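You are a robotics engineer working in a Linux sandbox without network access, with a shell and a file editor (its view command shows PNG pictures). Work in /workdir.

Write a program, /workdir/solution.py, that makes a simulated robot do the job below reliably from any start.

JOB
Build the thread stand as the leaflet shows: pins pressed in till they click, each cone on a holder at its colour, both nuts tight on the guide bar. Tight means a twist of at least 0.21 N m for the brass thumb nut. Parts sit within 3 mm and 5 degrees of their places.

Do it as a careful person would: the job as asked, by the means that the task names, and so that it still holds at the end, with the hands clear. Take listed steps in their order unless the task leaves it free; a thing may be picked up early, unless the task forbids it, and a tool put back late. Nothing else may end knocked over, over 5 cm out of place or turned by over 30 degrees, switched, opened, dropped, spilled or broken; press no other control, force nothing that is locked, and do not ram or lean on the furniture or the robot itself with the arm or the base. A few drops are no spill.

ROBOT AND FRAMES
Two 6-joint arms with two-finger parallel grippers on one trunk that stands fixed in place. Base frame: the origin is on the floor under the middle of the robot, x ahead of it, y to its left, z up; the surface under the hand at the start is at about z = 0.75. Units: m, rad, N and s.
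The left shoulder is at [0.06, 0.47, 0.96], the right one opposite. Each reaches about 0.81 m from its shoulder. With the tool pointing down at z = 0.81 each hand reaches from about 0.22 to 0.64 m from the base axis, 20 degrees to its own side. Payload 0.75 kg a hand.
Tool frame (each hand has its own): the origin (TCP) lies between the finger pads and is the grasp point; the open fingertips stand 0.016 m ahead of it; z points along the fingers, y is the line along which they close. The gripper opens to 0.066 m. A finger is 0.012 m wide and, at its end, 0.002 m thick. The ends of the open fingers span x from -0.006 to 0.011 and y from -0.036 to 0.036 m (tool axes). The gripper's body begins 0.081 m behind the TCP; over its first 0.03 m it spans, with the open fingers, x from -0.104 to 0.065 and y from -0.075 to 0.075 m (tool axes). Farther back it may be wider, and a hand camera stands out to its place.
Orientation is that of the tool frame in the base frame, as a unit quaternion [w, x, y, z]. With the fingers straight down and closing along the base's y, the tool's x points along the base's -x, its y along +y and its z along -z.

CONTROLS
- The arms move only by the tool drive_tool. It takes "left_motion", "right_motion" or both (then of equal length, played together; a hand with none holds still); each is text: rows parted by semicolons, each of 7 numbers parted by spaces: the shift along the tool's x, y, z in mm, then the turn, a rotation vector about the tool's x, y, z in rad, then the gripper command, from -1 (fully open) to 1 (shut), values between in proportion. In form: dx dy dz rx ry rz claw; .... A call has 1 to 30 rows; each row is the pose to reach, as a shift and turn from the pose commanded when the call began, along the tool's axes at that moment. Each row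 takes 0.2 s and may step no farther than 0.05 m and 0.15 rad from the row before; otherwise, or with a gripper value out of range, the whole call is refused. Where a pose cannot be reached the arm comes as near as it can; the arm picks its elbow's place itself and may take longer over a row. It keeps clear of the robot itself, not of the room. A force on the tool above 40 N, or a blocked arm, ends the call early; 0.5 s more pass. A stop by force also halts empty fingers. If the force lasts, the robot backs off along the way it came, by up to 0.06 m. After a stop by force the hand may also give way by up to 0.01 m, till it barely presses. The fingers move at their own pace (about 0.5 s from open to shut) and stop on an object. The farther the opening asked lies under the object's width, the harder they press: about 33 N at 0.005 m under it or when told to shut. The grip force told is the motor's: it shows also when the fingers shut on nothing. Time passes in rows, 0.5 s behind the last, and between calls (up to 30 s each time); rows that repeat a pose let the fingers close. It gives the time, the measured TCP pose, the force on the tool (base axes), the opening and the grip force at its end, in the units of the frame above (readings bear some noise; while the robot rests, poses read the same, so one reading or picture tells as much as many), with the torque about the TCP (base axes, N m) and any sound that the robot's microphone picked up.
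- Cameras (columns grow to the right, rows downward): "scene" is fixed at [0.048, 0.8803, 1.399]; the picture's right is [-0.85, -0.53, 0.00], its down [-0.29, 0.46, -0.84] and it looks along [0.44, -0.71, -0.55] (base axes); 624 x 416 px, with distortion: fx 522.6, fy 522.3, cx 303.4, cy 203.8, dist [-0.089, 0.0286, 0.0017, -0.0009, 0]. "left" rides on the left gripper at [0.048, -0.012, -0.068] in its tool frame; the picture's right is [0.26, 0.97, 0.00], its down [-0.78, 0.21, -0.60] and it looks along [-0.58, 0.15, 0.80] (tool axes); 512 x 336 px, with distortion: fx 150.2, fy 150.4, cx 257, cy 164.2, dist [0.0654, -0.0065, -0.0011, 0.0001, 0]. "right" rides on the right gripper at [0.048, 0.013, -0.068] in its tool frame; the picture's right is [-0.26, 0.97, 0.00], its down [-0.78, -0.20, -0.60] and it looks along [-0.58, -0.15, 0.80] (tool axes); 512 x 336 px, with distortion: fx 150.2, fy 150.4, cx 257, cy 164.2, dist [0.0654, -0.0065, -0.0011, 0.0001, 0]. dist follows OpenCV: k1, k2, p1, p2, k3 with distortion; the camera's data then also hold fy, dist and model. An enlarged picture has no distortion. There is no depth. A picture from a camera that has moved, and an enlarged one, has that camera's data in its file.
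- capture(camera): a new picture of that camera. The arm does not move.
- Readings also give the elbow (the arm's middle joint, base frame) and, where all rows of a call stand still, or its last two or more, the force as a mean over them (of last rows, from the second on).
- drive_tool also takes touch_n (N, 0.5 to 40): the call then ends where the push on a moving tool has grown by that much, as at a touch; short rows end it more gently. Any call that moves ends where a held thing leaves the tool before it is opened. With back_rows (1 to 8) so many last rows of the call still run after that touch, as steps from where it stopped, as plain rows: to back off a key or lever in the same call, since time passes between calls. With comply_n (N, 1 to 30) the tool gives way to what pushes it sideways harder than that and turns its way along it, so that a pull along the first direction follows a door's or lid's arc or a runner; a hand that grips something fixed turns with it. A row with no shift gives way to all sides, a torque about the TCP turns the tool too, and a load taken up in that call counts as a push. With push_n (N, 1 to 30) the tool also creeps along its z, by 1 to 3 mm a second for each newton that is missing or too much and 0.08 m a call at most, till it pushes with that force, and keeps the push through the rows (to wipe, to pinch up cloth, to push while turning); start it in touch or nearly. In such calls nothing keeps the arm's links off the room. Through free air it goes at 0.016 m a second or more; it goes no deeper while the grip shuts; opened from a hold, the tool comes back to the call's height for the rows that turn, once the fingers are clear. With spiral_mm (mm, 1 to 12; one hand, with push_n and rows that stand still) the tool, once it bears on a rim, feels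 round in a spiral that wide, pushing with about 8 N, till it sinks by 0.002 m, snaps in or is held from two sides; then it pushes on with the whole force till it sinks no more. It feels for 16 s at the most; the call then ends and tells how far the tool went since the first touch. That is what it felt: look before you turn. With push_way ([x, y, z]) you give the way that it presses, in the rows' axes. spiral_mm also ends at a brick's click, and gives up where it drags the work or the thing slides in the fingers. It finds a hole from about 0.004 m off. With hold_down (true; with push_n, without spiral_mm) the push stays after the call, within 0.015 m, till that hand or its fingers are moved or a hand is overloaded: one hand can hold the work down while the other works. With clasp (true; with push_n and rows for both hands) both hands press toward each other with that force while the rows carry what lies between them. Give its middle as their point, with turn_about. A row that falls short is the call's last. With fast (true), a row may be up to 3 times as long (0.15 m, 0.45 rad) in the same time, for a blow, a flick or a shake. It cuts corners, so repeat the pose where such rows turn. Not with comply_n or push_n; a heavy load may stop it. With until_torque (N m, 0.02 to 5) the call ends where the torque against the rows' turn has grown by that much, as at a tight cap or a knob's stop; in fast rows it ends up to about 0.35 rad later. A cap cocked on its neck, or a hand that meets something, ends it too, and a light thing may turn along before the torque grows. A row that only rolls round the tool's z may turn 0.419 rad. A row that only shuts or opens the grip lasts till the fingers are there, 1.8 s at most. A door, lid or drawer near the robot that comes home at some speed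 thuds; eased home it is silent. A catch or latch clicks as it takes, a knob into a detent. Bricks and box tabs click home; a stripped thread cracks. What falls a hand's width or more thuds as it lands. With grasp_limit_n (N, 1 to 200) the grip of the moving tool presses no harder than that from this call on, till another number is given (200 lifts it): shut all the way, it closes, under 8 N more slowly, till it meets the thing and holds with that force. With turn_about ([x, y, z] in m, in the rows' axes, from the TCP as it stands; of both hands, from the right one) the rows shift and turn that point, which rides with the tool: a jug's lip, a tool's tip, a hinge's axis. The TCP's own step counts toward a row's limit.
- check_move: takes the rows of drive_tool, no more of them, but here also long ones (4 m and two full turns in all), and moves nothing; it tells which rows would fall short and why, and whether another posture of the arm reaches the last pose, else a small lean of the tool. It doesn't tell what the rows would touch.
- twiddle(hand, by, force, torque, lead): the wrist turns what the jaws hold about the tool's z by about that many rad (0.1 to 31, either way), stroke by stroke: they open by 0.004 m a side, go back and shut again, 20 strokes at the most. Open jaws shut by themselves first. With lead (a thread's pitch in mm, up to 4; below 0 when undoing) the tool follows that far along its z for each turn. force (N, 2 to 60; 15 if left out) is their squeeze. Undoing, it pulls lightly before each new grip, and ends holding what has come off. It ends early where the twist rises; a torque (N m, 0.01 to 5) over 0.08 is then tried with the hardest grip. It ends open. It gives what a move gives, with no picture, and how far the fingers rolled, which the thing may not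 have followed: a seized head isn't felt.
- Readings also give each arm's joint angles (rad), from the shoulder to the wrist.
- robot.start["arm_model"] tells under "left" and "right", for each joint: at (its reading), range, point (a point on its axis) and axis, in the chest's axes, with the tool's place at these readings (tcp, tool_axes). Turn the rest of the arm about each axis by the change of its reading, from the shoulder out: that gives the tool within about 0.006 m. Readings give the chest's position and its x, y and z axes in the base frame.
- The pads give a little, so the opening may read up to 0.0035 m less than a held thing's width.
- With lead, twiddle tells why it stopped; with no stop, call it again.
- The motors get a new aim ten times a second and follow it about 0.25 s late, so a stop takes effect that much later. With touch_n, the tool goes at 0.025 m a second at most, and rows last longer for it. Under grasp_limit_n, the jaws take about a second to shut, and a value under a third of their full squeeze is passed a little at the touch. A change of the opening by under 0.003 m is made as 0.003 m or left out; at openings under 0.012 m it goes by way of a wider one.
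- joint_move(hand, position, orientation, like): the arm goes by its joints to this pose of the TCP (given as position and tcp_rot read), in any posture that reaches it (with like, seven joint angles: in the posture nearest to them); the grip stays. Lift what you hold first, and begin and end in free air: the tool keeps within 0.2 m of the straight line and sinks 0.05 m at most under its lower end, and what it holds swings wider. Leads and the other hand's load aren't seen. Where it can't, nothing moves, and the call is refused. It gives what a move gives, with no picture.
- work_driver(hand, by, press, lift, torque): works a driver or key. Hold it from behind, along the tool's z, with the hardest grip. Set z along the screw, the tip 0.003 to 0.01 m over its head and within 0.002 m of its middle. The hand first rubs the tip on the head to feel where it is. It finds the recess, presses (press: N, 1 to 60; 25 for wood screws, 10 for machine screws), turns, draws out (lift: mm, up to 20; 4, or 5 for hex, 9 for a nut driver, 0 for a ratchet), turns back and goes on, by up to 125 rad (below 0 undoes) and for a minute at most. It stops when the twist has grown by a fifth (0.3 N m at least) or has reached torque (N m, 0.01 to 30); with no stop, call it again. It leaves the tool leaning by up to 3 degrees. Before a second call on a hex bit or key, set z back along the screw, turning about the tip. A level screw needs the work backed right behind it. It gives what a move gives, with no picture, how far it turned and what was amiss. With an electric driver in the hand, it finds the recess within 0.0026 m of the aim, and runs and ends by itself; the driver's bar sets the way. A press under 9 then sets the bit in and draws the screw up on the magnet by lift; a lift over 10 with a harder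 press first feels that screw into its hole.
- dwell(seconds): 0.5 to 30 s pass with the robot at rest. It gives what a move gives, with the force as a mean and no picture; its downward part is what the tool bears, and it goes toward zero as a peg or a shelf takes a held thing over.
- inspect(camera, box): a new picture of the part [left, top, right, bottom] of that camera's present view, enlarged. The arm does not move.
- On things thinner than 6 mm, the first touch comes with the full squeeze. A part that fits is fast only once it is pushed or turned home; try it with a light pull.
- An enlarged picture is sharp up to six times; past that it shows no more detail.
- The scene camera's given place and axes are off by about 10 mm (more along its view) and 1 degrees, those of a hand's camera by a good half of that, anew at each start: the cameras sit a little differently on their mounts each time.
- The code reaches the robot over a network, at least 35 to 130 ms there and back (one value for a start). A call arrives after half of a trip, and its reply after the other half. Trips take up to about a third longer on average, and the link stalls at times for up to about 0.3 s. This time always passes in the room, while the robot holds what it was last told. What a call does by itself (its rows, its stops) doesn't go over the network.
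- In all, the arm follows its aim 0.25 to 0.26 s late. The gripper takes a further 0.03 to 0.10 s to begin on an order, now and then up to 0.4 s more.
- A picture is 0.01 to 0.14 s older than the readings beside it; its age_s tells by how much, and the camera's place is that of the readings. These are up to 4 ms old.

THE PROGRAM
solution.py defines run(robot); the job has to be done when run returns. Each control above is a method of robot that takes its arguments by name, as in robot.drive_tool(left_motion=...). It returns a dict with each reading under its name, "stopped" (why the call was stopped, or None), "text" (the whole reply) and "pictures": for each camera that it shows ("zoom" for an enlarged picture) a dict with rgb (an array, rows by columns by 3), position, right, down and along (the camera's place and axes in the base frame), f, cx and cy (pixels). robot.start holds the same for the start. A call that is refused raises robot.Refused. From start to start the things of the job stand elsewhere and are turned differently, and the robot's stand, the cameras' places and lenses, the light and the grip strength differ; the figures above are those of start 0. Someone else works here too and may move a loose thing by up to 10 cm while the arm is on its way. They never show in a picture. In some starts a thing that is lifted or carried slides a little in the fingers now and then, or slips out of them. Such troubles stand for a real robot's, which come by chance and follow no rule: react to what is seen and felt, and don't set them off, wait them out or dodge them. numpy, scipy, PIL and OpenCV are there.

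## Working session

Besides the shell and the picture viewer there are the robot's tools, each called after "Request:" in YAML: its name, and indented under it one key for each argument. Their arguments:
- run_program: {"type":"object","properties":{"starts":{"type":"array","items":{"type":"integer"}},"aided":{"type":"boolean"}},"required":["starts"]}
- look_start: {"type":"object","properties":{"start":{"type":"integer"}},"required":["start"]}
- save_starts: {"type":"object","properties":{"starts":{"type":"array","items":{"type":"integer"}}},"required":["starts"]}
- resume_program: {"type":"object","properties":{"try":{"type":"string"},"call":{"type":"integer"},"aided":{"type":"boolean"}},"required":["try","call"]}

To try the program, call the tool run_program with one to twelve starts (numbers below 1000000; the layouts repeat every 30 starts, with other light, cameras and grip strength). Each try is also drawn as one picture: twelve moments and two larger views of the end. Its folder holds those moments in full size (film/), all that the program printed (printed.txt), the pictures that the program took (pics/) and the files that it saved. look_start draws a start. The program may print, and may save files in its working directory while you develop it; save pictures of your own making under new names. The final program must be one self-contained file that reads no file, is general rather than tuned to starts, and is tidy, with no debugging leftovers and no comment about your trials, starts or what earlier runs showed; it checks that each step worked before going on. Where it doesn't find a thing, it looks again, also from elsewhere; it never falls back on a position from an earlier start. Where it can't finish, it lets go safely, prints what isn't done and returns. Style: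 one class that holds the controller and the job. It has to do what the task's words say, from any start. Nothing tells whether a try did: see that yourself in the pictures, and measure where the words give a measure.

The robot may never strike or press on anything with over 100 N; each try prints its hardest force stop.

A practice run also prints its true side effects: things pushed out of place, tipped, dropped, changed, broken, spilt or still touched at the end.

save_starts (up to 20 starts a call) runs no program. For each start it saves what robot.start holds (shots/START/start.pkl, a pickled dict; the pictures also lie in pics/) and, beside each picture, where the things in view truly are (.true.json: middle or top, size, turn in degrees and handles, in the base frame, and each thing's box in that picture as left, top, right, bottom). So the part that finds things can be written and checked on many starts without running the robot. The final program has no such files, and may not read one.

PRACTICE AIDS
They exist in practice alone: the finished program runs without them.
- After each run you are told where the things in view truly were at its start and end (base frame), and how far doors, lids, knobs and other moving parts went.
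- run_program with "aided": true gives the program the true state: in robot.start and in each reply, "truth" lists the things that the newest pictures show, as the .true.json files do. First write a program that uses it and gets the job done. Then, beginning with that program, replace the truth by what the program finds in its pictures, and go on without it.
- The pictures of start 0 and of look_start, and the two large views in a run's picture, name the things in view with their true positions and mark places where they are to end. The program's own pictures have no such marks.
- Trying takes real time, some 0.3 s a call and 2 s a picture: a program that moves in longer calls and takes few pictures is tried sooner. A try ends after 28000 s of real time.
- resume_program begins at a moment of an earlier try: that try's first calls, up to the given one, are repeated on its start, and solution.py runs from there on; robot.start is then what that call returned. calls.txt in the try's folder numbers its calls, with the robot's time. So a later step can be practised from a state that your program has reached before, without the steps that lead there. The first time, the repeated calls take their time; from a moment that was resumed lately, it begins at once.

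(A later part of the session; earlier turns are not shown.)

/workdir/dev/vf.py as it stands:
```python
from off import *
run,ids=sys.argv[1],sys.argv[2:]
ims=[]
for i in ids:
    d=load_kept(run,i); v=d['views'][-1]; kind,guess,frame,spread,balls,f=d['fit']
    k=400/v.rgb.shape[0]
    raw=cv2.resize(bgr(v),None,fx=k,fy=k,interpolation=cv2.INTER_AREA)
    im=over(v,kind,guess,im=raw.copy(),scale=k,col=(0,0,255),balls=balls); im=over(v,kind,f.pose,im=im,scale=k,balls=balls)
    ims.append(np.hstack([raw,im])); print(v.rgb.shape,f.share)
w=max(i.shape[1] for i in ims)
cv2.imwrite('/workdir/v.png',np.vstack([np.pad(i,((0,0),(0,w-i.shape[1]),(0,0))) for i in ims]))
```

```bash
cd /workdir && awk '/ c547 /{p=1} / c556 /{p=0} p' runs/073_start345/log.txt | cut -c1-135; awk '/ c646 /{p=1} / c650 /{p=0} p' runs/073_start345/log.txt | cut -c1-135;  cd dev; python vf.py ../runs/073_start345 205 238
```

```text
700 c547  LEG mast [313.0 -55.3 765.1] ax [-0.0 0.1] yaw 89 cost 3.3 left grasp 132 [-91 23 0] to 0 [317.8 213.2 767.5] ax [0.1 -0.1] y
706 c548     travel right [0.370 -0.420 1.080] [6 17 0] err [0.7 0.0 -1.1] [-0.2 0.0 -0.1] F [4 1 1] gap 0.0363
710 c549     travel left [0.314 -0.027 1.007] [-91 23 0] err [-0.5 -0.7 0.5] [-0.2 0.1 -0.3] F [-6 8 -2] gap 0.0363
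710 c550       #204 base n 42 sh 0.93 mv [0.5 0.0 0.5 -0.1 0.2 0.2]
710 c551       #205 mast [315.8 -63.7 762.6] ax [-0.3 0.4] yaw 89 sh 0.82 mv [2.3 -8.4 -2.0]
714 c552     move err [-0.1 0.4 -1.0] [-0.0 -0.4 0.0] F [0 -1 2] gap 0.0363
715 c553     grip [313.7 -63.1 893.2] F [-1 2 4] gap 0.0133
717 c554     move err [-3.5 -1.6 -30.2] [2.4 1.3 -0.8] F [9 -16 -10] gap 0.0133
717 c554   LOSE mast grey 1 [315.8 -63.7 762.6] ax [-0.3 0.4] yaw 89
717 c554 !! Setback a mast does not come up with the fingers
718 c555     grip [314.5 -56.4 950.4] F [2 -4 -2] gap 0.0331
845 c646     grip [317.7 215.8 899.1] F [1 -2 3] gap 0.0363
847 c647     move err [-0.9 -0.5 2.1] [-0.4 -0.0 0.1] F [1 -0 -4] gap 0.0363
847 c648       #237 base n 67 sh 0.96 mv [-0.9 -1.1 -0.0 -0.1 -0.1 -0.3]
847 c649       #238 mast [321.6 218.2 761.7] ax [-0.4 -0.1] yaw -1 sh 0.74 mv [5.4 1.7 -4.3]
847 c649   SITS mast False [-1.8 5.4 -4.3] ax [0.2 -0.2] yaw 90
847 c649 ADVANCE mast 0
847 c651  LEG mast [321.6 218.2 761.7] ax [-0.4 -0.1] yaw -1 cost 3.2 left grasp 137 [-1 15 0] to 0 [316.2 216.5 766.0] ax [-0.1 0.1] y
849 c652     travel left [0.303 0.218 1.004] [-1 15 0] err [-0.3 -1.6 0.3] [0.0 0.0 -0.2] F [-3 3 -2] gap 0.0363
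849 c653       #239 base n 62 sh 0.93 mv [0.5 0.5 0.2 -0.1 -0.1 0.2]
849 c654       #240 mast [321.2 217.7 762.2] ax [-0.1 0.1] yaw -3 sh 0.90 mv [-0.9 -0.9 0.3]
852 c655     move err [-0.6 0.5 -0.3] [0.2 -0.1 0.3] F [-0 -0 2] gap 0.0363
853 c656     grip [320.1 216.7 898.6] F [-1 -0 3] gap 0.0133
855 c657     move err [0.7 -0.2 -0.8] [-0.1 -0.1 -0.1] F [1 -2 -5] gap 0.0133
855 c658       #241 mast [317.4 218.2 815.1] ax [-1.2 0.4] yaw -3 sh 0.90 mv [-0.2 1.8 0.0]
857 c659     travel left [0.325 0.208 0.979] [-1 14 0] err [-0.1 -0.2 -0.6] [0.3 0.0 -0.4] F [-4 4 -3] gap 0.0133
857 c660       #242 base n 72 sh 1.00 mv [-2.1 1.5 -0.4 0.0 -0.0 0.5]
857 c662       #243 mast [323.5 210.4 841.6] ax [-0.0 -0.1] yaw -1 sh 0.92 mv [0.5 -0.3 -0.0]
857 c662       #244 base n 45 sh 0.98 mv [-0.2 0.6 0.0 -0.0 0.0 -0.0]
857 c662      foot [9.1 -8.6 36.0]
858 c663     move err [0.5 0.6 -0.8] [-0.0 0.3 0.1] F [4 -5 -1] gap 0.0133
867 c672   FELT [325.2 209.8 940.2] F [2 -2 13] gap 0.0133
869 c673     move err [0.1 0.8 0.1] [0.3 0.1 0.3] F [4 -4 -1] gap 0.0133
869 c675       #245 mast [321.0 211.8 815.0] ax [-5.4 6.3] yaw -0 sh 0.88 mv [-3.0 0.9 -0.4]
869 c675       #246 base n 37 sh 0.93 mv [0.1 -0.1 0.0 -0.0 -0.0 0.0]
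869 c675      foot [6.4 -7.1 9.4]
870 c676     move err [0.0 0.9 -0.2] [0.1 0.2 0.1] F [4 -4 -1] gap 0.0133
871 c679       #247 mast [321.4 212.8 808.4] ax [-7.0 7.0] yaw -0 sh 0.88 mv [-0.2 0.3 -0.1]
871 c679       #248 base n 37 sh 0.88 mv [0.1 -0.0 -0.0 -0.0 0.0 0.1]
871 c679      foot [6.7 -6.0 2.8]
875 c682       #249 mast [316.5 218.9 802.8] ax [-8.9 7.8] yaw -0 sh 0.83 mv [3.2 -1.4 0.6]
875 c682       #250 base n 27 sh 0.68 mv [0.4 0.4 -0.0 -0.0 0.0 0.1]
875 c682      foot [1.5 -0.3 -2.8]
879 c684     move err [0.2 -0.2 0.5] [-0.0 -0.3 0.1] F [-0 -1 4] gap 0.0133
880 c685     move err [1.2 -0.6 3.0] [-0.1 -0.5 -0.0] F [-0 -0 9] gap 0.0133
880 c685   LOWERED mast [1.2 -0.6 0.0]
881 c686     move err [0.3 -0.1 -0.1] [-0.0 0.0 0.1] F [-0 -2 8] gap 0.0133
882 c687     grip [319.0 217.4 899.4] F [0 -1 4] gap 0.0363
884 c688     move err [0.3 0.2 0.8] [-0.3 0.1 -0.0] F [1 -0 -4] gap 0.0363
884 c689       #251 base n 61 sh 0.94 mv [-0.7 -0.6 -0.0 -0.0 -0.1 -0.2]
884 c690       #252 mast [315.7 218.0 765.0] ax [0.1 0.3] yaw -0 sh 0.81 mv [1.4 -0.7 -1.0]
884 c690   SITS mast True [0.6 1.4 -1.0] ax [-0.2 0.2] yaw 90
884 c690 ADVANCE mast 1
884 c690  LEG mast [369.0 -43.0 758.9] ax [-5.5 57.0] yaw 6 cost 28.3 left grasp 95 [-84 -0 6] to None [450.0 -3.0 757.0] ax [0.0 57.3]
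891 c691     travel left [0.351 0.051 0.896] [-84 -0 6] err [-1.5 -0.1 -0.9] [0.1 -0.2 0.0] F [1 -1 2] gap 0.0363
891 c693       #253 mast [371.7 -43.0 758.1] ax [-5.5 57.0] yaw 7 sh 0.71 mv [2.7 -0.0 -0.8]
891 c693       #254 mast [371.3 -43.3 755.8] ax [-6.2 56.9] yaw 23 sh 0.64 mv [2.3 -0.3 -3.1]
891 c693       #255 mast [349.7 164.5 753.6] ax [5.2 -57.0] yaw 19 sh 0.82 mv [0.4 2.4 -5.3]
891 c693 !! Setback the left arm does not reach [0.354 0.065 0.858]
893 c694     grip [349.3 51.2 893.3] F [-2 3 1] gap 0.0562
895 c695     move err [-0.5 -1.5 1.6] [-0.0 -0.2 -0.3] F [1 -1 -4] gap 0.0562
895 c695 ADVANCE mast 1
895 c695  LEG mast [349.7 164.5 753.6] ax [5.2 -57.0] yaw 19 cost 28.4 left grasp 95 [-85 2 -10] to None [450.0 -3.0 757.0] ax [0.0 57.
898 c696     travel left [0.373 0.075 0.896] [-85 2 -10] err [-0.6 -0.2 -1.6] [0.0 0.1 0.0] F [-1 1 1] gap 0.0363
898 c698       #256 mast [349.2 161.6 753.2] ax [5.7 -57.0] yaw 20 sh 0.64 mv [-0.5 -2.8 -0.4]
898 c698       #257 mast [350.0 149.6 740.7] ax [6.1 -56.2] yaw 72 sh 0.92 mv [0.3 -14.9 -12.9]
898 c698       #258 mast [369.9 -43.1 757.1] ax [-5.4 57.0] yaw -3 sh 0.84 mv [1.5 -2.6 -5.0]
899 c699     move err [-1.2 0.5 0.7] [0.0 -0.1 0.1] F [1 -1 2] gap 0.0363
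899 c700       #259 mast [351.9 149.8 741.0] ax [5.0 -56.4] yaw 70 sh 0.62 mv [1.9 0.2 0.3]
899 c700       #260 mast [351.3 150.0 750.5] ax [5.2 -56.9] yaw 34 sh 0.89 mv [1.3 0.4 9.8]
899 c700       #261 mast [370.7 -54.6 766.5] ax [-5.0 56.8] yaw 117 sh 0.90 mv [-1.3 -2.1 -7.3]
899 c700 !! Setback a mast lies otherwise than it seemed
901 c701     grip [360.0 64.0 817.6] F [1 -1 2] gap 0.0562
903 c702     move err [-0.2 -0.9 1.9] [-0.3 -0.1 -0.3] F [0 0 -3] gap 0.0562
903 c702 ADVANCE mast 1
903 c702  LEG mast [370.7 -54.6 766.5] ax [-5.0 56.8] yaw 117 cost 28.0 right grasp 91 [96 15 -2] to None [430.0 -143.0 757.0] ax [0.0 
908 c703     travel left [0.370 0.420 1.080] [-6 17 -0] err [0.4 1.2 -2.2] [0.2 0.2 -0.1] F [4 -1 1] gap 0.0562
912 c704     travel right [0.361 0.017 0.896] [96 15 -2] err [-1.8 1.8 2.4] [0.3 0.1 0.1] F [-5 -7 -0] gap 0.0363
912 c706       #262 mast [370.8 -57.8 766.3] ax [-5.3 56.8] yaw 119 sh 0.75 mv [0.1 -3.2 -0.2]
912 c706       #263 mast [370.8 -50.5 741.6] ax [-5.8 56.4] yaw -88 sh 0.67 mv [0.1 4.1 -24.9]
912 c706       #264 mast [351.2 152.4 746.3] ax [5.3 -56.8] yaw 120 sh 0.77 mv [-1.6 2.7 -0.8]
914 c707     move err [0.4 -1.7 0.9] [-0.1 0.1 -0.0] F [-0 1 3] gap 0.0363
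914 c708       #265 mast [370.7 -58.4 766.2] ax [-5.2 56.8] yaw 121 sh 0.76 mv [-0.0 -0.6 -0.0]
914 c708       #266 mast [369.7 -57.3 749.7] ax [-5.7 56.9] yaw -10 sh 0.79 mv [-1.1 0.4 -16.5]
914 c708       #267 mast [348.9 146.8 758.3] ax [5.7 -57.0] yaw -4 sh 0.85 mv [-2.9 0.4 11.7]
914 c708 !! Setback a mast lies otherwise than it seemed
915 c709     grip [361.4 23.8 816.9] F [1 1 2] gap 0.0562
917 c710     move err [1.1 0.9 2.0] [0.2 -0.4 -0.3] F [2 3 -4] gap 0.0562
917 c710 ADVANCE mast 1
917 c710  LEG mast [348.9 146.8 758.3] ax [5.7 -57.0] yaw -4 None
917 c710   LOSE mast grey None [348.9 146.8 758.3] ax [5.7 -57.0] yaw -4
919 c711     grip [369.3 422.6 1077.5] F [2 -1 0] gap 0.0659
923 c712     travel right [0.370 -0.420 1.080] [6 17 0] err [0.1 -1.0 -0.8] [-0.1 0.2 0.1] F [5 1 2] gap 0.0562
927 c713     travel left [0.270 0.035 1.020] [14 17 -0] err [0.8 -0.4 1.7] [0.1 -0.3 0.1] F [-3 8 -3] gap 0.0659
930 c715     travel left [0.260 0.163 1.020] [-38 32 -0] err [0.6 -0.8 -1.7] [-0.2 -0.1 0.0] F [2 -6 1] gap 0.0659
934 c717     travel left [0.364 0.066 1.020] [-72 3 0] err [1.0 0.7 0.5] [-0.0 -0.2 -0.1] F [-6 6 -4] gap 0.0659
937 c719     travel left [0.418 0.111 1.020] [-124 17 0] err [-0.4 -0.8 -2.7] [0.3 0.5 0.3] F [2 -2 1] gap 0.0659
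937 c720       #268 mast [351.1 142.2 756.5] ax [5.5 -57.0] yaw 4 sh 0.74 mv [2.2 -4.6 -1.8]
937 c720 ADVANCE mast 1
937 c720  LEG mast [351.1 142.2 756.5] ax [5.5 -57.0] yaw 4 cost 29.4 left grasp 95 [96 0 8] to None [542.8 262.8 757.0] ax [-40.5 -40.
950 c722     travel left [0.372 0.048 0.896] [96 0 8] err [0.7 -1.0 1.3] [-0.3 -0.1 0.3] F [-4 4 0] gap 0.0359
950 c724       #269 mast [348.8 140.7 756.9] ax [5.5 -57.0] yaw 3 sh 0.69 mv [-2.3 -1.4 0.4]
950 c724       #270 mast [349.0 140.5 758.2] ax [5.3 -57.0] yaw -3 sh 0.69 mv [-2.1 -1.7 1.7]
950 c724       #271 mast [366.6 -45.5 746.6] ax [-4.8 56.9] yaw -97 sh 0.79 mv [-4.3 17.4 -9.0]
950 c724 !! Setback the left arm does not reach [0.366 0.046 0.859]
951 c725     grip [373.3 46.2 897.1] F [-6 7 -1] gap 0.0562
954 c726     move err [-0.4 -0.6 2.8] [-0.4 -0.0 -0.3] F [1 -2 -4] gap 0.0562
954 c726 ADVANCE mast 1
954 c726  LEG mast [366.6 -45.5 746.6] ax [-4.8 56.9] yaw -97 cost 33.2 left grasp 95 [-85 -5 1] to None [542.8 262.8 757.0] ax [-40.5 
963 c728     travel left [0.358 0.042 0.896] [-85 -5 1] err [0.5 2.5 -2.8] [0.5 -0.1 -0.2] F [-2 3 1] gap 0.0359
963 c730       #272 mast [371.8 -42.5 745.7] ax [-5.7 56.8] yaw -106 sh 0.81 mv [5.2 3.0 -0.9]
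963 c730       #273 mast [369.0 -41.9 757.9] ax [-5.3 57.0] yaw 16 sh 0.86 mv [2.4 3.6 11.3]
963 c730       #274 mast [352.1 144.1 745.8] ax [5.1 -56.9] yaw 32 sh 0.86 mv [2.9 -15.0 -17.1]
965 c731     move err [-1.2 1.1 -0.2] [-0.0 -0.0 -0.2] F [0 -2 2] gap 0.0359
965 c732       #275 mast [372.5 -42.9 745.8] ax [-6.0 56.8] yaw -111 sh 0.65 mv [0.7 -0.4 0.1]
965 c732       #276 mast [369.2 -42.9 760.9] ax [-5.0 56.9] yaw 36 sh 0.91 mv [-2.6 -0.4 15.2]
965 c732       #277 mast [351.4 161.5 746.2] ax [5.0 -56.9] yaw 36 sh 0.88 mv [0.2 -0.2 -16.4]
967 c733     move err [0.5 1.0 0.4] [0.0 0.0 0.1] F [1 1 6] gap 0.0359
968 c734     move err [0.8 -0.6 0.6] [-0.2 0.1 -0.2] F [-2 3 1] gap 0.0359
969 c735     move err [0.6 -1.1 0.1] [-0.2 -0.0 -0.2] F [6 -8 -3] gap 0.0359
970 c736     grip [362.5 51.8 770.4] F [6 -6 -1] gap 0.0133
972 c737     move err [-1.2 1.1 -0.9] [0.1 0.1 0.2] F [1 -1 -5] gap 0.0133
972 c738       #278 mast [369.6 -41.0 816.1] ax [-5.3 57.0] yaw 29 sh 0.87 mv [1.0 0.4 0.4]
982 c740     travel left [0.477 0.196 0.800] [45 1 0] err [-1.4 1.9 -1.7] [0.4 0.2 0.5] F [-0 -1 2] gap 0.0133
982 c741       #279 mast [540.2 266.1 785.0] ax [-40.3 -40.7] yaw -92 sh 0.91 mv [-0.6 0.7 -0.5]
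983 c742     move err [2.2 -1.7 2.7] [-0.2 -0.3 0.3] F [-0 1 2] gap 0.0133
984 c743     move err [-0.4 0.1 -0.7] [-0.0 0.1 -0.1] F [-3 1 3] gap 0.0133
986 c744     grip [480.2 192.8 770.9] F [-1 0 2] gap 0.0363
987 c745     move err [0.3 -0.6 0.9] [-0.2 0.2 -0.3] F [1 0 -4] gap 0.0363
987 c746       #280 mast [545.2 263.0 756.7] ax [-40.2 -40.8] yaw -40 sh 0.65 mv [0.7 1.6 -0.3]
987 c746       #281 mast [545.1 261.1 758.1] ax [-40.1 -40.9] yaw 143 sh 0.78 mv [0.7 -0.3 1.1]
987 c746       #282 mast [403.6 121.4 733.0] ax [39.6 39.2] yaw -119 sh 0.80 mv [4.8 5.6 -24.0]
987 c746 ADVANCE mast 1
987 c746  LEG mast [403.6 121.4 733.0] ax [39.6 39.2] yaw -119 cost 18.3 left grasp 101 [47 -20 4] to None [450.0 -70.0 750.0] ax [-0.0
990 c747     travel left [0.496 0.206 0.896] [47 -20 4] err [-0.9 0.0 0.6] [-0.1 -0.2 -0.2] F [-8 4 -1] gap 0.0363
990 c749       #283 mast [407.9 124.9 732.7] ax [39.6 39.2] yaw -119 sh 0.82 mv [4.3 3.5 -0.2]
990 c749       #284 mast [408.7 125.1 734.8] ax [39.7 39.4] yaw -126 sh 0.72 mv [5.1 3.8 1.8]
990 c749       #285 mast [541.6 257.6 772.1] ax [-40.0 -40.2] yaw -124 sh 0.75 mv [-4.2 -4.8 -9.3]
992 c750     move err [-0.7 -0.4 0.8] [-0.2 0.2 0.3] F [1 1 2] gap 0.0363
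992 c751       #286 mast [405.1 124.3 733.7] ax [39.9 38.9] yaw -115 sh 0.79 mv [-2.8 -0.6 0.9]
992 c751       #287 mast [407.1 125.5 738.7] ax [40.1 39.5] yaw -105 sh 0.80 mv [-0.8 0.6 5.9]
992 c751       #288 mast [548.6 265.4 753.0] ax [-39.8 -41.2] yaw 126 sh 0.74 mv [-1.4 -0.4 -28.4]
994 c752     move err [-0.5 -0.6 -0.3] [0.2 0.1 0.3] F [1 -0 2] gap 0.0363
995 c753     grip [474.0 190.2 769.8] F [2 -0 5] gap 0.0133
997 c754     move err [-0.5 0.7 -1.6] [0.2 -0.1 -0.3] F [1 -0 -6] gap 0.0133
997 c755       #289 mast [400.0 128.2 790.0] ax [41.1 38.0] yaw 67 sh 0.55 mv [-4.1 2.8 3.2]
997 c755       #290 mast [399.7 121.6 808.9] ax [40.8 40.2] yaw 123 sh 0.70 mv [-4.5 -3.7 22.1]
1008 c757     travel left [0.448 -0.057 0.881] [-89 69 -1] err [0.9 1.5 -1.9] [0.2 0.1 0.3] F [1 -1 2] gap 0.0133
1008 c758       #291 mast [449.5 -66.3 777.9] ax [0.4 -0.8] yaw -90 sh 0.95 mv [-1.4 1.8 -0.1]
1010 c759     move err [1.5 -1.2 7.3] [-0.8 -0.1 0.0] F [-5 7 6] gap 0.0133
1011 c760     move err [0.2 -0.8 0.3] [-0.3 -0.0 0.1] F [-2 2 1] gap 0.0133
1012 c761     grip [449.2 -60.4 857.3] F [-4 4 2] gap 0.0363
1014 c762    reply drive_tool ['heard: thud']
1014 c762     move err [-1.7 0.5 -1.1] [0.0 0.1 -0.4] F [6 -4 -3] gap 0.0363
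1014 c763       #292 mast [455.9 -73.5 750.0] ax [-0.3 -0.0] yaw -90 sh 0.21 mv [4.0 0.6 0.0]
1014 c763   LOSE mast grey None [451.9 -74.1 750.0] ax [0.0 0.0] yaw -90
1014 c763 !! Setback a mast is not where it was
1016 c764     grip [447.0 41.6 916.8] F [5 -4 -4] gap 0.0562
1018 c765     move err [1.4 -0.7 0.1] [-0.1 -0.1 0.0] F [1 0 -4] gap 0.0562
1020 c766     grip [367.2 -422.1 1079.8] F [2 0 1] gap 0.0659
1025 c767     travel left [0.370 0.420 1.080] [-6 17 -0] err [0.7 0.5 2.9] [0.5 -0.4 0.0] F [1 -0 -3] gap 0.0562
1029 c768     travel right [0.361 -0.058 1.020] [-23 17 0] err [-0.3 2.5 3.0] [0.3 -0.2 0.3] F [-5 -7 -2] gap 0.0659
1032 c770     travel right [0.301 -0.170 1.020] [28 32 0] err [0.5 -0.3 -0.2] [0.0 -0.0 0.2] F [3 5 2] gap 0.0659
1035 c772     travel right [0.427 -0.122 1.020] [62 3 0] err [0.6 0.2 0.9] [-0.1 -0.1 -0.2] F [-7 -6 -3] gap 0.0659
1039 c774     travel right [0.470 -0.167 1.020] [114 17 -0] err [-1.7 -0.3 -4.4] [-0.2 0.7 0.1] F [-0 -1 1] gap 0.0659
1039 c775       #293 mast [451.9 -73.6 747.3] ax [0.0 -0.3] yaw -90 sh 0.18 mv [-0.0 0.5 -2.7]
1039 c775   FIND mast 294 [446.4 -58.2 757.4] ax [5.2 57.1] yaw 175
1039 c775 ADVANCE mast 1
1039 c775  LEG mast [446.4 -58.2 757.4] ax [5.2 57.1] yaw 175 cost 19.2 left grasp 101 [90 -34 10] to None [450.0 -70.0 750.0] ax [-0.0
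1055 c776     travel right [0.370 -0.420 1.080] [6 17 0] err [-0.4 -0.8 -0.1] [-0.1 0.0 0.1] F [5 1 1] gap 0.0659
1061 c777     travel left [0.472 0.094 0.896] [90 -34 10] err [0.3 -1.2 -0.1] [-0.1 0.1 0.1] F [-7 4 1] gap 0.0363
1061 c779       #295 mast [445.1 -59.8 758.3] ax [5.1 57.1] yaw 177 sh 0.66 mv [-1.4 -1.6 0.9]
1061 c779       #296 mast [446.8 -59.3 760.4] ax [4.9 57.0] yaw -57 sh 0.78 mv [0.3 -1.1 3.0]
1061 c779       #297 mast [463.6 125.8 753.4] ax [-4.8 -57.1] yaw 163 sh 0.83 mv [-1.5 -21.2 -4.0]
1061 c779 !! Setback the left arm does not reach [0.366 0.176 0.827]
1063 c780     grip [472.9 92.3 896.1] F [-4 2 1] gap 0.0562
1065 c781     move err [-0.7 -1.3 1.0] [0.1 0.1 -0.6] F [2 -1 -3] gap 0.0562
1065 c781 ADVANCE mast 1
1065 c781  LEG mast [463.6 125.8 753.4] ax [-4.8 -57.1] yaw 163 cost 29.6 left grasp 95 [85 -2 -9] to None [542.8 262.8 757.0] ax [-40.
1069 c782     travel left [0.441 0.036 0.896] [85 -2 -9] err [0.8 0.1 -1.3] [0.0 0.1 0.4] F [-6 8 -1] gap 0.0363
1069 c784       #298 mast [465.2 125.9 753.1] ax [-5.5 -57.0] yaw 162 sh 0.49 mv [1.6 0.2 -0.3]
< truncated lines 182-432 >
...3 0.1]
1482 c1063     grip [314.1 217.5 980.8] F [0 0 0] gap 0.0277
1484 c1064    reply drive_tool ['stopped in row 3 (left hand): the torque grew by the amount asked; the commanded pose is now the measu
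1485 c1065     grip [313.8 217.1 980.7] F [0 -0 0] gap 0.0378
1486 c1067       #379 nut [313.7 216.9 960.7] ax [-0.2 0.3] yaw -92 sh 0.88 mv [0.0 -0.3 -0.0]
1488 c1068     grip [314.1 217.6 980.6] F [-0 -0 0] gap 0.0269
1493 c1075   TIGHT 0.05 -2.40
1494 c1076     grip [315.1 218.5 980.4] F [0 0 0] gap 0.0382
1495 c1078       #380 nut [313.9 217.2 960.8] ax [-0.2 0.4] yaw -93 sh 0.86 mv [0.3 0.3 0.1]
1496 c1079     move err [2.5 -0.3 5.5] [-0.5 -0.5 0.2] F [-4 4 -2] gap 0.0382
1497 c1080     move err [0.9 -0.3 1.0] [-0.4 -0.3 0.2] F [2 -2 2] gap 0.0382
1499 c1081     grip [313.4 216.9 981.0] F [1 -0 2] gap 0.0277
1500 c1082    reply drive_tool ['stopped in row 3 (left hand): the torque grew by the amount asked; the commanded pose is now the measu
1502 c1083     grip [313.2 216.4 981.0] F [0 -0 0] gap 0.0378
1503 c1085       #381 nut [313.9 216.9 960.6] ax [-0.3 0.4] yaw -94 sh 0.89 mv [-0.1 -0.3 -0.2]
1504 c1086     grip [313.9 216.6 980.9] F [2 -2 2] gap 0.0269
1511 c1093   TIGHT 0.06 -2.40
1512 c1094     grip [314.4 218.2 980.7] F [1 -1 1] gap 0.0382
1513 c1096       #382 nut [313.9 217.0 960.6] ax [-0.2 0.4] yaw -95 sh 0.89 mv [0.0 0.1 -0.1]
1515 c1097     grip [314.1 218.0 980.7] F [0 -0 0] gap 0.0277
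1516 c1098    reply drive_tool ['stopped in row 2 (left hand): the torque grew by the amount asked; the commanded pose is now the measu
1517 c1099     grip [314.0 216.9 980.7] F [1 -1 1] gap 0.0374
1518 c1101       #383 nut [314.0 217.1 960.7] ax [-0.2 0.4] yaw -95 sh 0.90 mv [0.1 0.1 0.1]
1520 c1102     grip [314.1 217.7 980.7] F [-0 0 1] gap 0.0269
1526 c1109   TIGHT 0.06 -2.40
1527 c1110     grip [315.1 218.5 980.6] F [1 -1 1] gap 0.0382
1528 c1112       #384 nut [314.0 217.1 960.9] ax [-0.2 0.4] yaw -95 sh 0.88 mv [0.0 0.1 0.3]
1529 c1113     move err [2.1 -1.0 4.4] [-0.4 -0.7 1.1] F [-2 2 -2] gap 0.0382
1530 c1114     move err [0.2 -0.9 3.0] [-0.4 -0.1 0.3] F [1 -2 2] gap 0.0382
1531 c1115     grip [313.4 216.9 983.0] F [1 -1 3] gap 0.0277
1533 c1116    reply drive_tool ['stopped in row 3 (left hand): the torque grew by the amount asked; the commanded pose is now the measu
1534 c1117     grip [313.2 216.2 982.2] F [-0 -0 0] gap 0.0382
1535 c1118     move err [0.5 -0.0 7.2] [-0.9 -0.7 -0.1] F [1 -1 -4] gap 0.0382
1537 c1119 !! Setback a nut does not come tight on the bar
1538 c1120     grip [313.7 216.3 1031.3] F [-1 0 -3] gap 0.0585
1540 c1121     move err [0.7 -0.3 4.1] [-0.4 -0.4 0.2] F [0 -0 -4] gap 0.0585
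1540 c1121 ADVANCE nut 0
1542 c1122     travel left [0.314 0.217 1.016] [-90 -0 0] err [2.0 0.5 1.3] [0.1 -0.3 0.3] F [0 -1 3] gap 0.0382
1542 c1123       #385 base n 97 sh 0.87 mv [0.1 -1.1 0.3 0.0 0.1 -0.1]
1542 c1124       #386 nut [315.7 217.9 960.8] ax [-0.2 -0.0] yaw -95 sh 0.88 mv [2.0 1.5 0.2]
1545 c1126       #387 nut [313.7 216.9 960.8] ax [-0.3 0.1] yaw -96 sh 0.94 mv [-2.0 -1.0 -0.0]
1546 c1127     move err [0.9 0.1 2.4] [-0.1 -0.0 0.4] F [0 -1 3] gap 0.0382
1547 c1128     move err [1.3 0.3 1.2] [-0.2 -0.1 0.2] F [-0 -0 3] gap 0.0382
1549 c1129     grip [314.9 217.3 981.1] F [1 -0 3] gap 0.0277
1550 c1130    reply drive_tool ['stopped in row 2 (left hand): the torque grew by the amount asked; the commanded pose is now the measu
1552 c1131     grip [314.3 217.2 980.6] F [-1 0 -1] gap 0.0374
1552 c1133       #388 nut [313.6 217.4 960.5] ax [-0.3 0.3] yaw -96 sh 0.89 mv [-0.1 0.4 -0.2]
1553 c1134     move err [1.3 -1.4 5.2] [-0.5 -0.4 0.3] F [1 -0 -3] gap 0.0374
1554 c1135     move err [0.3 -0.7 3.8] [-0.5 -0.6 0.2] F [2 -1 2] gap 0.0374
1555 c1136     move err [0.3 -1.2 4.7] [-0.4 -0.4 0.1] F [-4 3 -2] gap 0.0374
1556 c1137     grip [314.9 216.3 985.3] F [-4 3 -0] gap 0.0269
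1561 c1143   TIGHT -0.05 -2.43
1563 c1144     grip [315.4 215.9 985.1] F [-1 1 -0] gap 0.0378
1564 c1146       #389 nut [313.8 217.1 960.8] ax [-0.3 0.3] yaw -96 sh 0.88 mv [0.2 -0.3 0.3]
1564 c1147     move err [0.6 0.9 1.2] [-0.2 -0.3 0.3] F [0 -0 1] gap 0.0378
1566 c1148     grip [313.6 218.6 981.5] F [1 -0 2] gap 0.0277
1568 c1149    reply drive_tool ['stopped in row 3 (left hand): the torque grew by the amount asked; the commanded pose is now the measu
1569 c1150     grip [314.2 219.1 981.3] F [0 -0 0] gap 0.0374
1570 c1152       #390 nut [313.7 217.0 960.8] ax [-0.3 0.4] yaw -96 sh 0.89 mv [-0.2 -0.1 0.1]
1571 c1153     move err [2.0 -2.4 4.5] [-0.4 -0.6 0.5] F [-2 3 -2] gap 0.0374
1572 c1154     move err [0.9 -0.7 1.0] [-0.2 -0.3 0.6] F [4 -6 1] gap 0.0374
1574 c1155     grip [314.0 218.0 981.5] F [4 -4 0] gap 0.0269
1581 c1163   TIGHT 0.05 -2.35
1582 c1164     grip [313.9 218.5 981.5] F [5 -4 1] gap 0.0382
1583 c1166       #391 nut [313.7 217.0 960.5] ax [-0.3 0.4] yaw -97 sh 0.92 mv [0.1 0.0 -0.4]
1584 c1167     move err [0.9 -0.7 5.0] [-0.5 -0.4 0.0] F [-4 4 -2] gap 0.0382
1584 c1168     move err [0.3 0.1 2.0] [-0.4 -0.3 -0.1] F [2 -0 2] gap 0.0382
1586 c1169     grip [313.5 217.5 981.4] F [1 -0 3] gap 0.0277
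1588 c1170    reply drive_tool ['stopped in row 3 (left hand): the torque grew by the amount asked; the commanded pose is now the measu
1589 c1171     grip [314.2 217.8 981.0] F [0 -1 0] gap 0.0382
1590 c1173       #392 nut [314.0 217.1 960.5] ax [-0.3 0.4] yaw -97 sh 0.89 mv [0.3 0.0 0.1]
1592 c1174     grip [314.4 217.5 980.9] F [1 -1 1] gap 0.0269
1598 c1182   TIGHT 0.05 -2.35
1600 c1183     grip [314.8 218.9 980.9] F [1 -1 1] gap 0.0382
1600 c1185       #393 nut [313.9 216.9 960.7] ax [-0.2 0.4] yaw -97 sh 0.88 mv [-0.0 -0.2 0.2]
1602 c1186     move err [1.6 -1.2 4.0] [-0.6 -0.4 0.4] F [-3 2 -2] gap 0.0382
1602 c1187     move err [1.0 0.4 1.4] [-0.2 -0.4 -0.0] F [2 -2 0] gap 0.0382
1604 c1188     grip [314.0 218.0 981.3] F [0 0 0] gap 0.0273
1605 c1189    reply drive_tool ['stopped in row 2 (left hand): the torque grew by the amount asked; the commanded pose is now the measu
1607 c1190     grip [313.8 217.9 981.2] F [0 -1 0] gap 0.0374
1607 c1192       #394 nut [313.7 217.1 960.7] ax [-0.3 0.4] yaw -97 sh 0.91 mv [-0.3 0.2 -0.0]
1609 c1193     grip [313.6 217.7 981.2] F [-0 -0 0] gap 0.0269
1616 c1202   TIGHT -0.09 -2.29
1618 c1203     grip [314.5 218.1 981.1] F [0 -1 1] gap 0.0382
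1619 c1205       #395 nut [313.7 217.1 960.7] ax [-0.3 0.4] yaw -97 sh 0.92 mv [-0.0 0.0 -0.0]
1621 c1206     grip [314.1 217.8 981.0] F [0 -0 1] gap 0.0273
1622 c1207    reply drive_tool ['stopped in row 2 (left hand): the torque grew by the amount asked; the commanded pose is now the measu
1623 c1208     grip [313.5 217.0 981.1] F [-0 -1 -0] gap 0.0382
1624 c1210       #396 nut [313.8 217.1 960.5] ax [-0.3 0.3] yaw -98 sh 0.87 mv [0.2 -0.0 -0.2]
1626 c1211     grip [314.1 217.6 981.2] F [0 -0 1] gap 0.0269
1633 c1220   TIGHT -0.12 -2.30
1635 c1221     grip [314.4 218.4 981.0] F [1 -0 -0] gap 0.0386
1636 c1223       #397 nut [313.9 216.9 960.8] ax [-0.3 0.3] yaw -98 sh 0.89 mv [0.1 -0.2 0.3]
1637 c1224     move err [0.8 -1.2 4.5] [-0.6 -0.3 0.0] F [-2 1 -2] gap 0.0386
1638 c1225     move err [1.0 0.3 2.6] [-0.2 -0.4 -0.0] F [2 -2 2] gap 0.0386
1640 c1226     grip [314.5 217.8 982.6] F [0 -0 2] gap 0.0273
1641 c1227    reply drive_tool ['stopped in row 2 (left hand): the torque grew by the amount asked; the commanded pose is now the measu
1642 c1228     grip [314.1 217.4 982.5] F [0 -1 0] gap 0.0374
1643 c1230       #398 nut [313.6 216.8 960.6] ax [-0.4 0.4] yaw -98 sh 0.92 mv [-0.4 -0.1 -0.2]
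1644 c1231     grip [314.2 217.5 982.5] F [-0 -0 0] gap 0.0269
1652 c1240   TIGHT -0.1 -2.29
1653 c1241     grip [314.4 217.7 982.3] F [0 -0 0] gap 0.0382
1654 c1243       #399 nut [313.4 217.1 960.5] ax [-0.3 0.4] yaw -98 sh 0.88 mv [-0.2 0.3 -0.1]
1656 c1244     grip [314.2 217.6 982.3] F [-0 0 -0] gap 0.0273
1658 c1245    reply drive_tool ['stopped in row 2 (left hand): the torque grew by the amount asked; the commanded pose is now the measu
1659 c1246     grip [314.7 218.9 982.5] F [0 -0 0] gap 0.0378
1660 c1248       #400 nut [313.9 217.0 960.6] ax [-0.3 0.4] yaw -98 sh 0.90 mv [0.6 -0.0 0.1]
1661 c1249     move err [1.0 -2.6 4.9] [-0.5 -0.8 0.4] F [-3 4 -2] gap 0.0378
1662 c1250     move err [0.2 -1.5 1.6] [-0.5 -0.2 0.4] F [2 -3 2] gap 0.0378
1663 c1251     grip [313.8 217.0 981.3] F [0 -1 2] gap 0.0269
1664 c1253   TIGHT 0.36 -2.66
1666 c1254     grip [314.6 217.9 981.3] F [1 -1 2] gap 0.0378
1667 c1256       #401 nut [313.9 217.2 960.7] ax [-0.2 0.3] yaw -98 sh 0.87 mv [-0.0 0.1 0.0]
1668 c1257     move err [0.6 -0.6 3.3] [-0.8 -0.7 0.2] F [1 -0 -4] gap 0.0378
1670 c1258 ADVANCE nut 1
1670 c1260  LEG nut [309.0 -259.0 758.0] ax [0.0 0.0] yaw -90 cost 4.5 right grasp 21 [45 -0 0] to 1 [310.5 -51.9 960.1] ax [0.1 -0.0] 
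1674 c1261     travel left [0.370 0.420 1.080] [-6 17 -0] err [-0.5 -0.3 2.6] [0.2 -0.4 0.2] F [4 -2 3] gap 0.0378
1677 c1262     travel right [0.309 -0.259 0.896] [45 -0 0] err [0.1 -1.4 -0.9] [-0.1 -0.3 0.2] F [1 0 3] gap 0.046
1677 c1264       #402 nut [306.7 -254.5 757.6] ax [0.0 0.0] yaw -90 sh 0.93 mv [-2.3 4.5 -0.4]
1678 c1265     move err [-0.9 -0.2 -0.6] [-0.1 0.2 -0.5] F [0 -0 3] gap 0.046
1678 c1266       #403 nut [306.7 -254.3 757.4] ax [0.0 -0.0] yaw -91 sh 0.95 mv [0.0 0.2 -0.3]
1680 c1267     move err [-0.3 0.1 -0.3] [0.1 -0.1 -0.1] F [1 1 3] gap 0.046
1682 c1268     grip [306.3 -254.3 777.4] F [1 1 7] gap 0.0269
1683 c1269     move err [1.1 0.6 0.0] [0.0 -0.1 0.0] F [0 0 -5] gap 0.0269
1683 c1270       #404 nut [306.9 -252.8 787.3] ax [0.1 0.2] yaw 45 sh 0.88 mv [-0.7 0.8 0.4]
1688 c1271     travel right [0.312 -0.052 1.026] [89 0 0] err [-0.6 0.1 0.4] [0.1 0.1 0.3] F [-5 -8 -4] gap 0.0269
1688 c1272       #405 base n 82 sh 0.84 mv [0.8 -0.4 0.5 -0.1 0.0 0.3]
1688 c1273       #406 nut [310.4 -51.6 1007.1] ax [0.4 0.1] yaw 89 sh 0.86 mv [0.4 0.2 0.7]
1688 c1274       #407 stud [310.5 -52.5 972.6] ax [0.0 0.2] yaw -91 sh 0.85 mv [-0.5 -0.4 0.1]
1689 c1275     move err [-0.5 -0.8 -1.5] [-0.2 0.2 0.4] F [6 9 2] gap 0.0269
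1692 c1276    peck 6.5 err [-0.5 -0.5 -6.5] [0.0 -0.3 -0.1] F [-1 -3 3] gap 0.0269
1692 c1277       #408 nut [309.7 -52.9 965.9] ax [-0.0 -0.0] yaw 89 sh 0.83 mv [-0.3 0.1 -0.1]
1693 c1278     move err [0.0 0.1 0.0] [0.0 -0.0 -0.0] F [-2 -2 4] gap 0.0269
1695 c1279     grip [310.7 -53.7 984.9] F [-1 -1 2] gap 0.046
1696 c1280     move err [1.0 -0.3 1.1] [0.0 -0.3 -0.4] F [-5 -7 -3] gap 0.046
1696 c1280 ADVANCE nut 1
1697 c1281     travel right [0.311 -0.052 1.020] [90 -0 0] err [-0.2 -0.3 0.7] [-0.1 0.0 0.2] F [0 1 3] gap 0.0378
1697 c1282       #409 base n 77 sh 0.85 mv [-0.0 0.4 0.4 0.0 0.1 0.0]
1697 c1283       #410 nut [310.3 -52.6 965.6] ax [-0.1 -0.0] yaw 89 sh 0.80 mv [-0.6 -0.3 0.2]
1700 c1285       #411 nut [311.3 -53.4 966.0] ax [-0.2 -0.4] yaw 89 sh 0.85 mv [1.1 -0.8 0.4]
1701 c1286     move err [0.2 -0.1 0.4] [0.2 0.0 0.2] F [5 9 2] gap 0.0378
1703 c1287     grip [311.5 -53.9 986.9] F [3 5 0] gap 0.0277
1709 c1289     grip [310.4 -53.8 987.7] F [1 2 -1] gap 0.0378
1712 c1291       #412 nut [311.4 -53.4 965.4] ax [-0.3 -0.5] yaw 89 sh 0.86 mv [0.1 0.0 -0.6]
1714 c1292     move err [1.0 0.3 0.7] [0.2 -0.1 0.1] F [-4 -7 -2] gap 0.0378
1716 c1293     grip [312.7 -53.0 987.0] F [-2 -4 -0] gap 0.0261
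1722 c1295     grip [311.6 -51.0 986.4] F [-1 -2 -0] gap 0.0374
1726 c1297       #413 nut [311.7 -52.8 964.6] ax [-0.2 -0.2] yaw 89 sh 0.87 mv [0.2 0.6 -0.7]
1727 c1298     move err [0.8 -0.2 -1.2] [-0.2 -0.1 0.0] F [5 8 1] gap 0.0374
1729 c1299     grip [310.9 -53.6 985.1] F [4 7 0] gap 0.0265
1736 c1301     grip [309.6 -53.6 985.7] F [2 4 -1] gap 0.0378
1739 c1303       #414 nut [311.8 -53.6 963.7] ax [-0.2 -0.4] yaw 89 sh 0.86 mv [0.2 -0.8 -0.9]
1742 c1304     grip [311.3 -54.3 986.4] F [3 5 -0] gap 0.0265
1748 c1306     grip [309.8 -54.4 987.0] F [1 2 -1] gap 0.0378
1752 c1308       #415 nut [311.3 -53.9 963.1] ax [-0.3 -0.6] yaw 89 sh 0.88 mv [-0.5 -0.3 -0.6]
1753 c1309     move err [-0.3 -0.9 -0.5] [-0.1 0.0 -0.1] F [0 0 2] gap 0.0378
1755 c1310     grip [311.0 -54.5 981.6] F [-1 -1 1] gap 0.0265
1761 c1312     grip [310.7 -54.4 980.6] F [-1 -1 1] gap 0.0378
1764 c1314       #416 nut [310.9 -53.6 962.2] ax [-0.2 -0.4] yaw 89 sh 0.85 mv [-0.4 0.3 -0.9]
1765 c1315     move err [0.6 1.3 0.3] [0.3 0.0 -0.0] F [2 3 -2] gap 0.0378
1766 c1316     move err [1.5 0.1 -0.2] [0.0 -0.3 -0.0] F [6 8 2] gap 0.0378
1767 c1317     move err [-0.2 0.9 1.4] [0.1 -0.3 -0.0] F [0 -0 -2] gap 0.0378
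1769 c1318     grip [309.9 -51.7 986.5] F [2 3 -0] gap 0.0265
1776 c1320     grip [309.6 -52.1 986.9] F [4 6 1] gap 0.0374
1779 c1322       #417 nut [311.5 -52.0 961.8] ax [-0.2 -0.3] yaw 90 sh 0.86 mv [0.6 1.6 -0.4]
1780 c1323     move err [-0.6 1.0 1.9] [0.2 -0.2 0.0] F [-1 -4 1] gap 0.0374
1781 c1324     move err [-0.9 0.3 -0.7] [-0.1 0.1 0.0] F [1 1 2] gap 0.0374
1783 c1325     grip [311.4 -52.8 978.4] F [1 2 3] gap 0.0265
1790 c1327     grip [310.6 -53.1 977.3] F [-0 -0 2] gap 0.0374
1793 c1329       #418 nut [311.1 -53.7 960.7] ax [-0.2 -0.3] yaw 90 sh 0.86 mv [-0.4 -1.7 -1.0]
1794 c1330     move err [0.2 -0.6 -1.2] [-0.2 0.0 -0.2] F [5 9 1] gap 0.0378
1796 c1331     grip [310.9 -54.2 980.8] F [5 7 0] gap 0.0277
1802 c1333     grip [309.3 -54.2 980.8] F [3 5 -1] gap 0.0382
1805 c1335       #419 nut [311.6 -53.7 960.1] ax [-0.2 -0.4] yaw 91 sh 0.87 mv [0.5 0.0 -0.6]
1806 c1336     move err [0.1 0.4 1.1] [0.1 -0.1 -0.0] F [-5 -6 -2] gap 0.0382
1808 c1337     grip [312.5 -53.2 981.7] F [-1 -2 1] gap 0.0269
1812 c1342   TIGHT 0.06 -2.49
1813 c1343     grip [312.7 -53.2 981.6] F [-1 -1 1] gap 0.0378
1814 c1345       #420 nut [311.5 -53.8 959.9] ax [-0.1 -0.4] yaw 91 sh 0.86 mv [-0.1 -0.1 -0.2]
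1815 c1346     move err [0.0 -1.1 -1.3] [-0.1 0.1 0.0] F [5 9 2] gap 0.0378
1816 c1347     move err [-0.1 0.5 1.1] [-0.0 -0.1 0.1] F [-5 -6 -3] gap 0.0378
1816 c1348     move err [-1.7 -0.2 -1.9] [-0.1 0.2 -0.2] F [5 10 1] gap 0.0378
1818 c1349     grip [310.4 -54.7 979.2] F [3 6 -0] gap 0.0269
1819 c1350    reply drive_tool ['stopped in row 2 (right hand): the torque grew by the amount asked; the commanded pose is now the meas
1821 c1351     grip [310.0 -54.6 979.1] F [-0 -1 -1] gap 0.0382
1822 c1353       #421 nut [311.6 -53.6 960.0] ax [-0.2 -0.2] yaw 90 sh 0.88 mv [0.1 0.2 0.1]
1823 c1354     move err [0.7 2.3 6.1] [0.9 -0.5 -0.1] F [-3 -4 -2] gap 0.0382
1824 c1355     move err [-0.2 0.6 1.4] [0.2 -0.2 0.5] F [2 4 1] gap 0.0382
1825 c1356     grip [311.2 -53.9 980.7] F [2 3 3] gap 0.0254
1832 c1365   TIGHT 0.36 -2.34
1834 c1366     grip [313.3 -55.3 980.5] F [2 3 2] gap 0.0382
1835 c1368       #422 nut [311.2 -53.5 960.0] ax [-0.1 -0.2] yaw 89 sh 0.88 mv [-0.4 0.2 0.0]
1836 c1369     move err [2.5 0.0 7.4] [0.9 -0.6 0.2] F [-3 -4 -3] gap 0.0382
1842 c1371     travel right [0.370 -0.420 1.080] [6 17 0] err [-0.6 -1.9 1.1] [0.5 -0.0 0.2] F [6 1 2] gap 0.0382
(333, 512, 3) 0.8203892786483055
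(333, 512, 3) 0.7399052624316447
```

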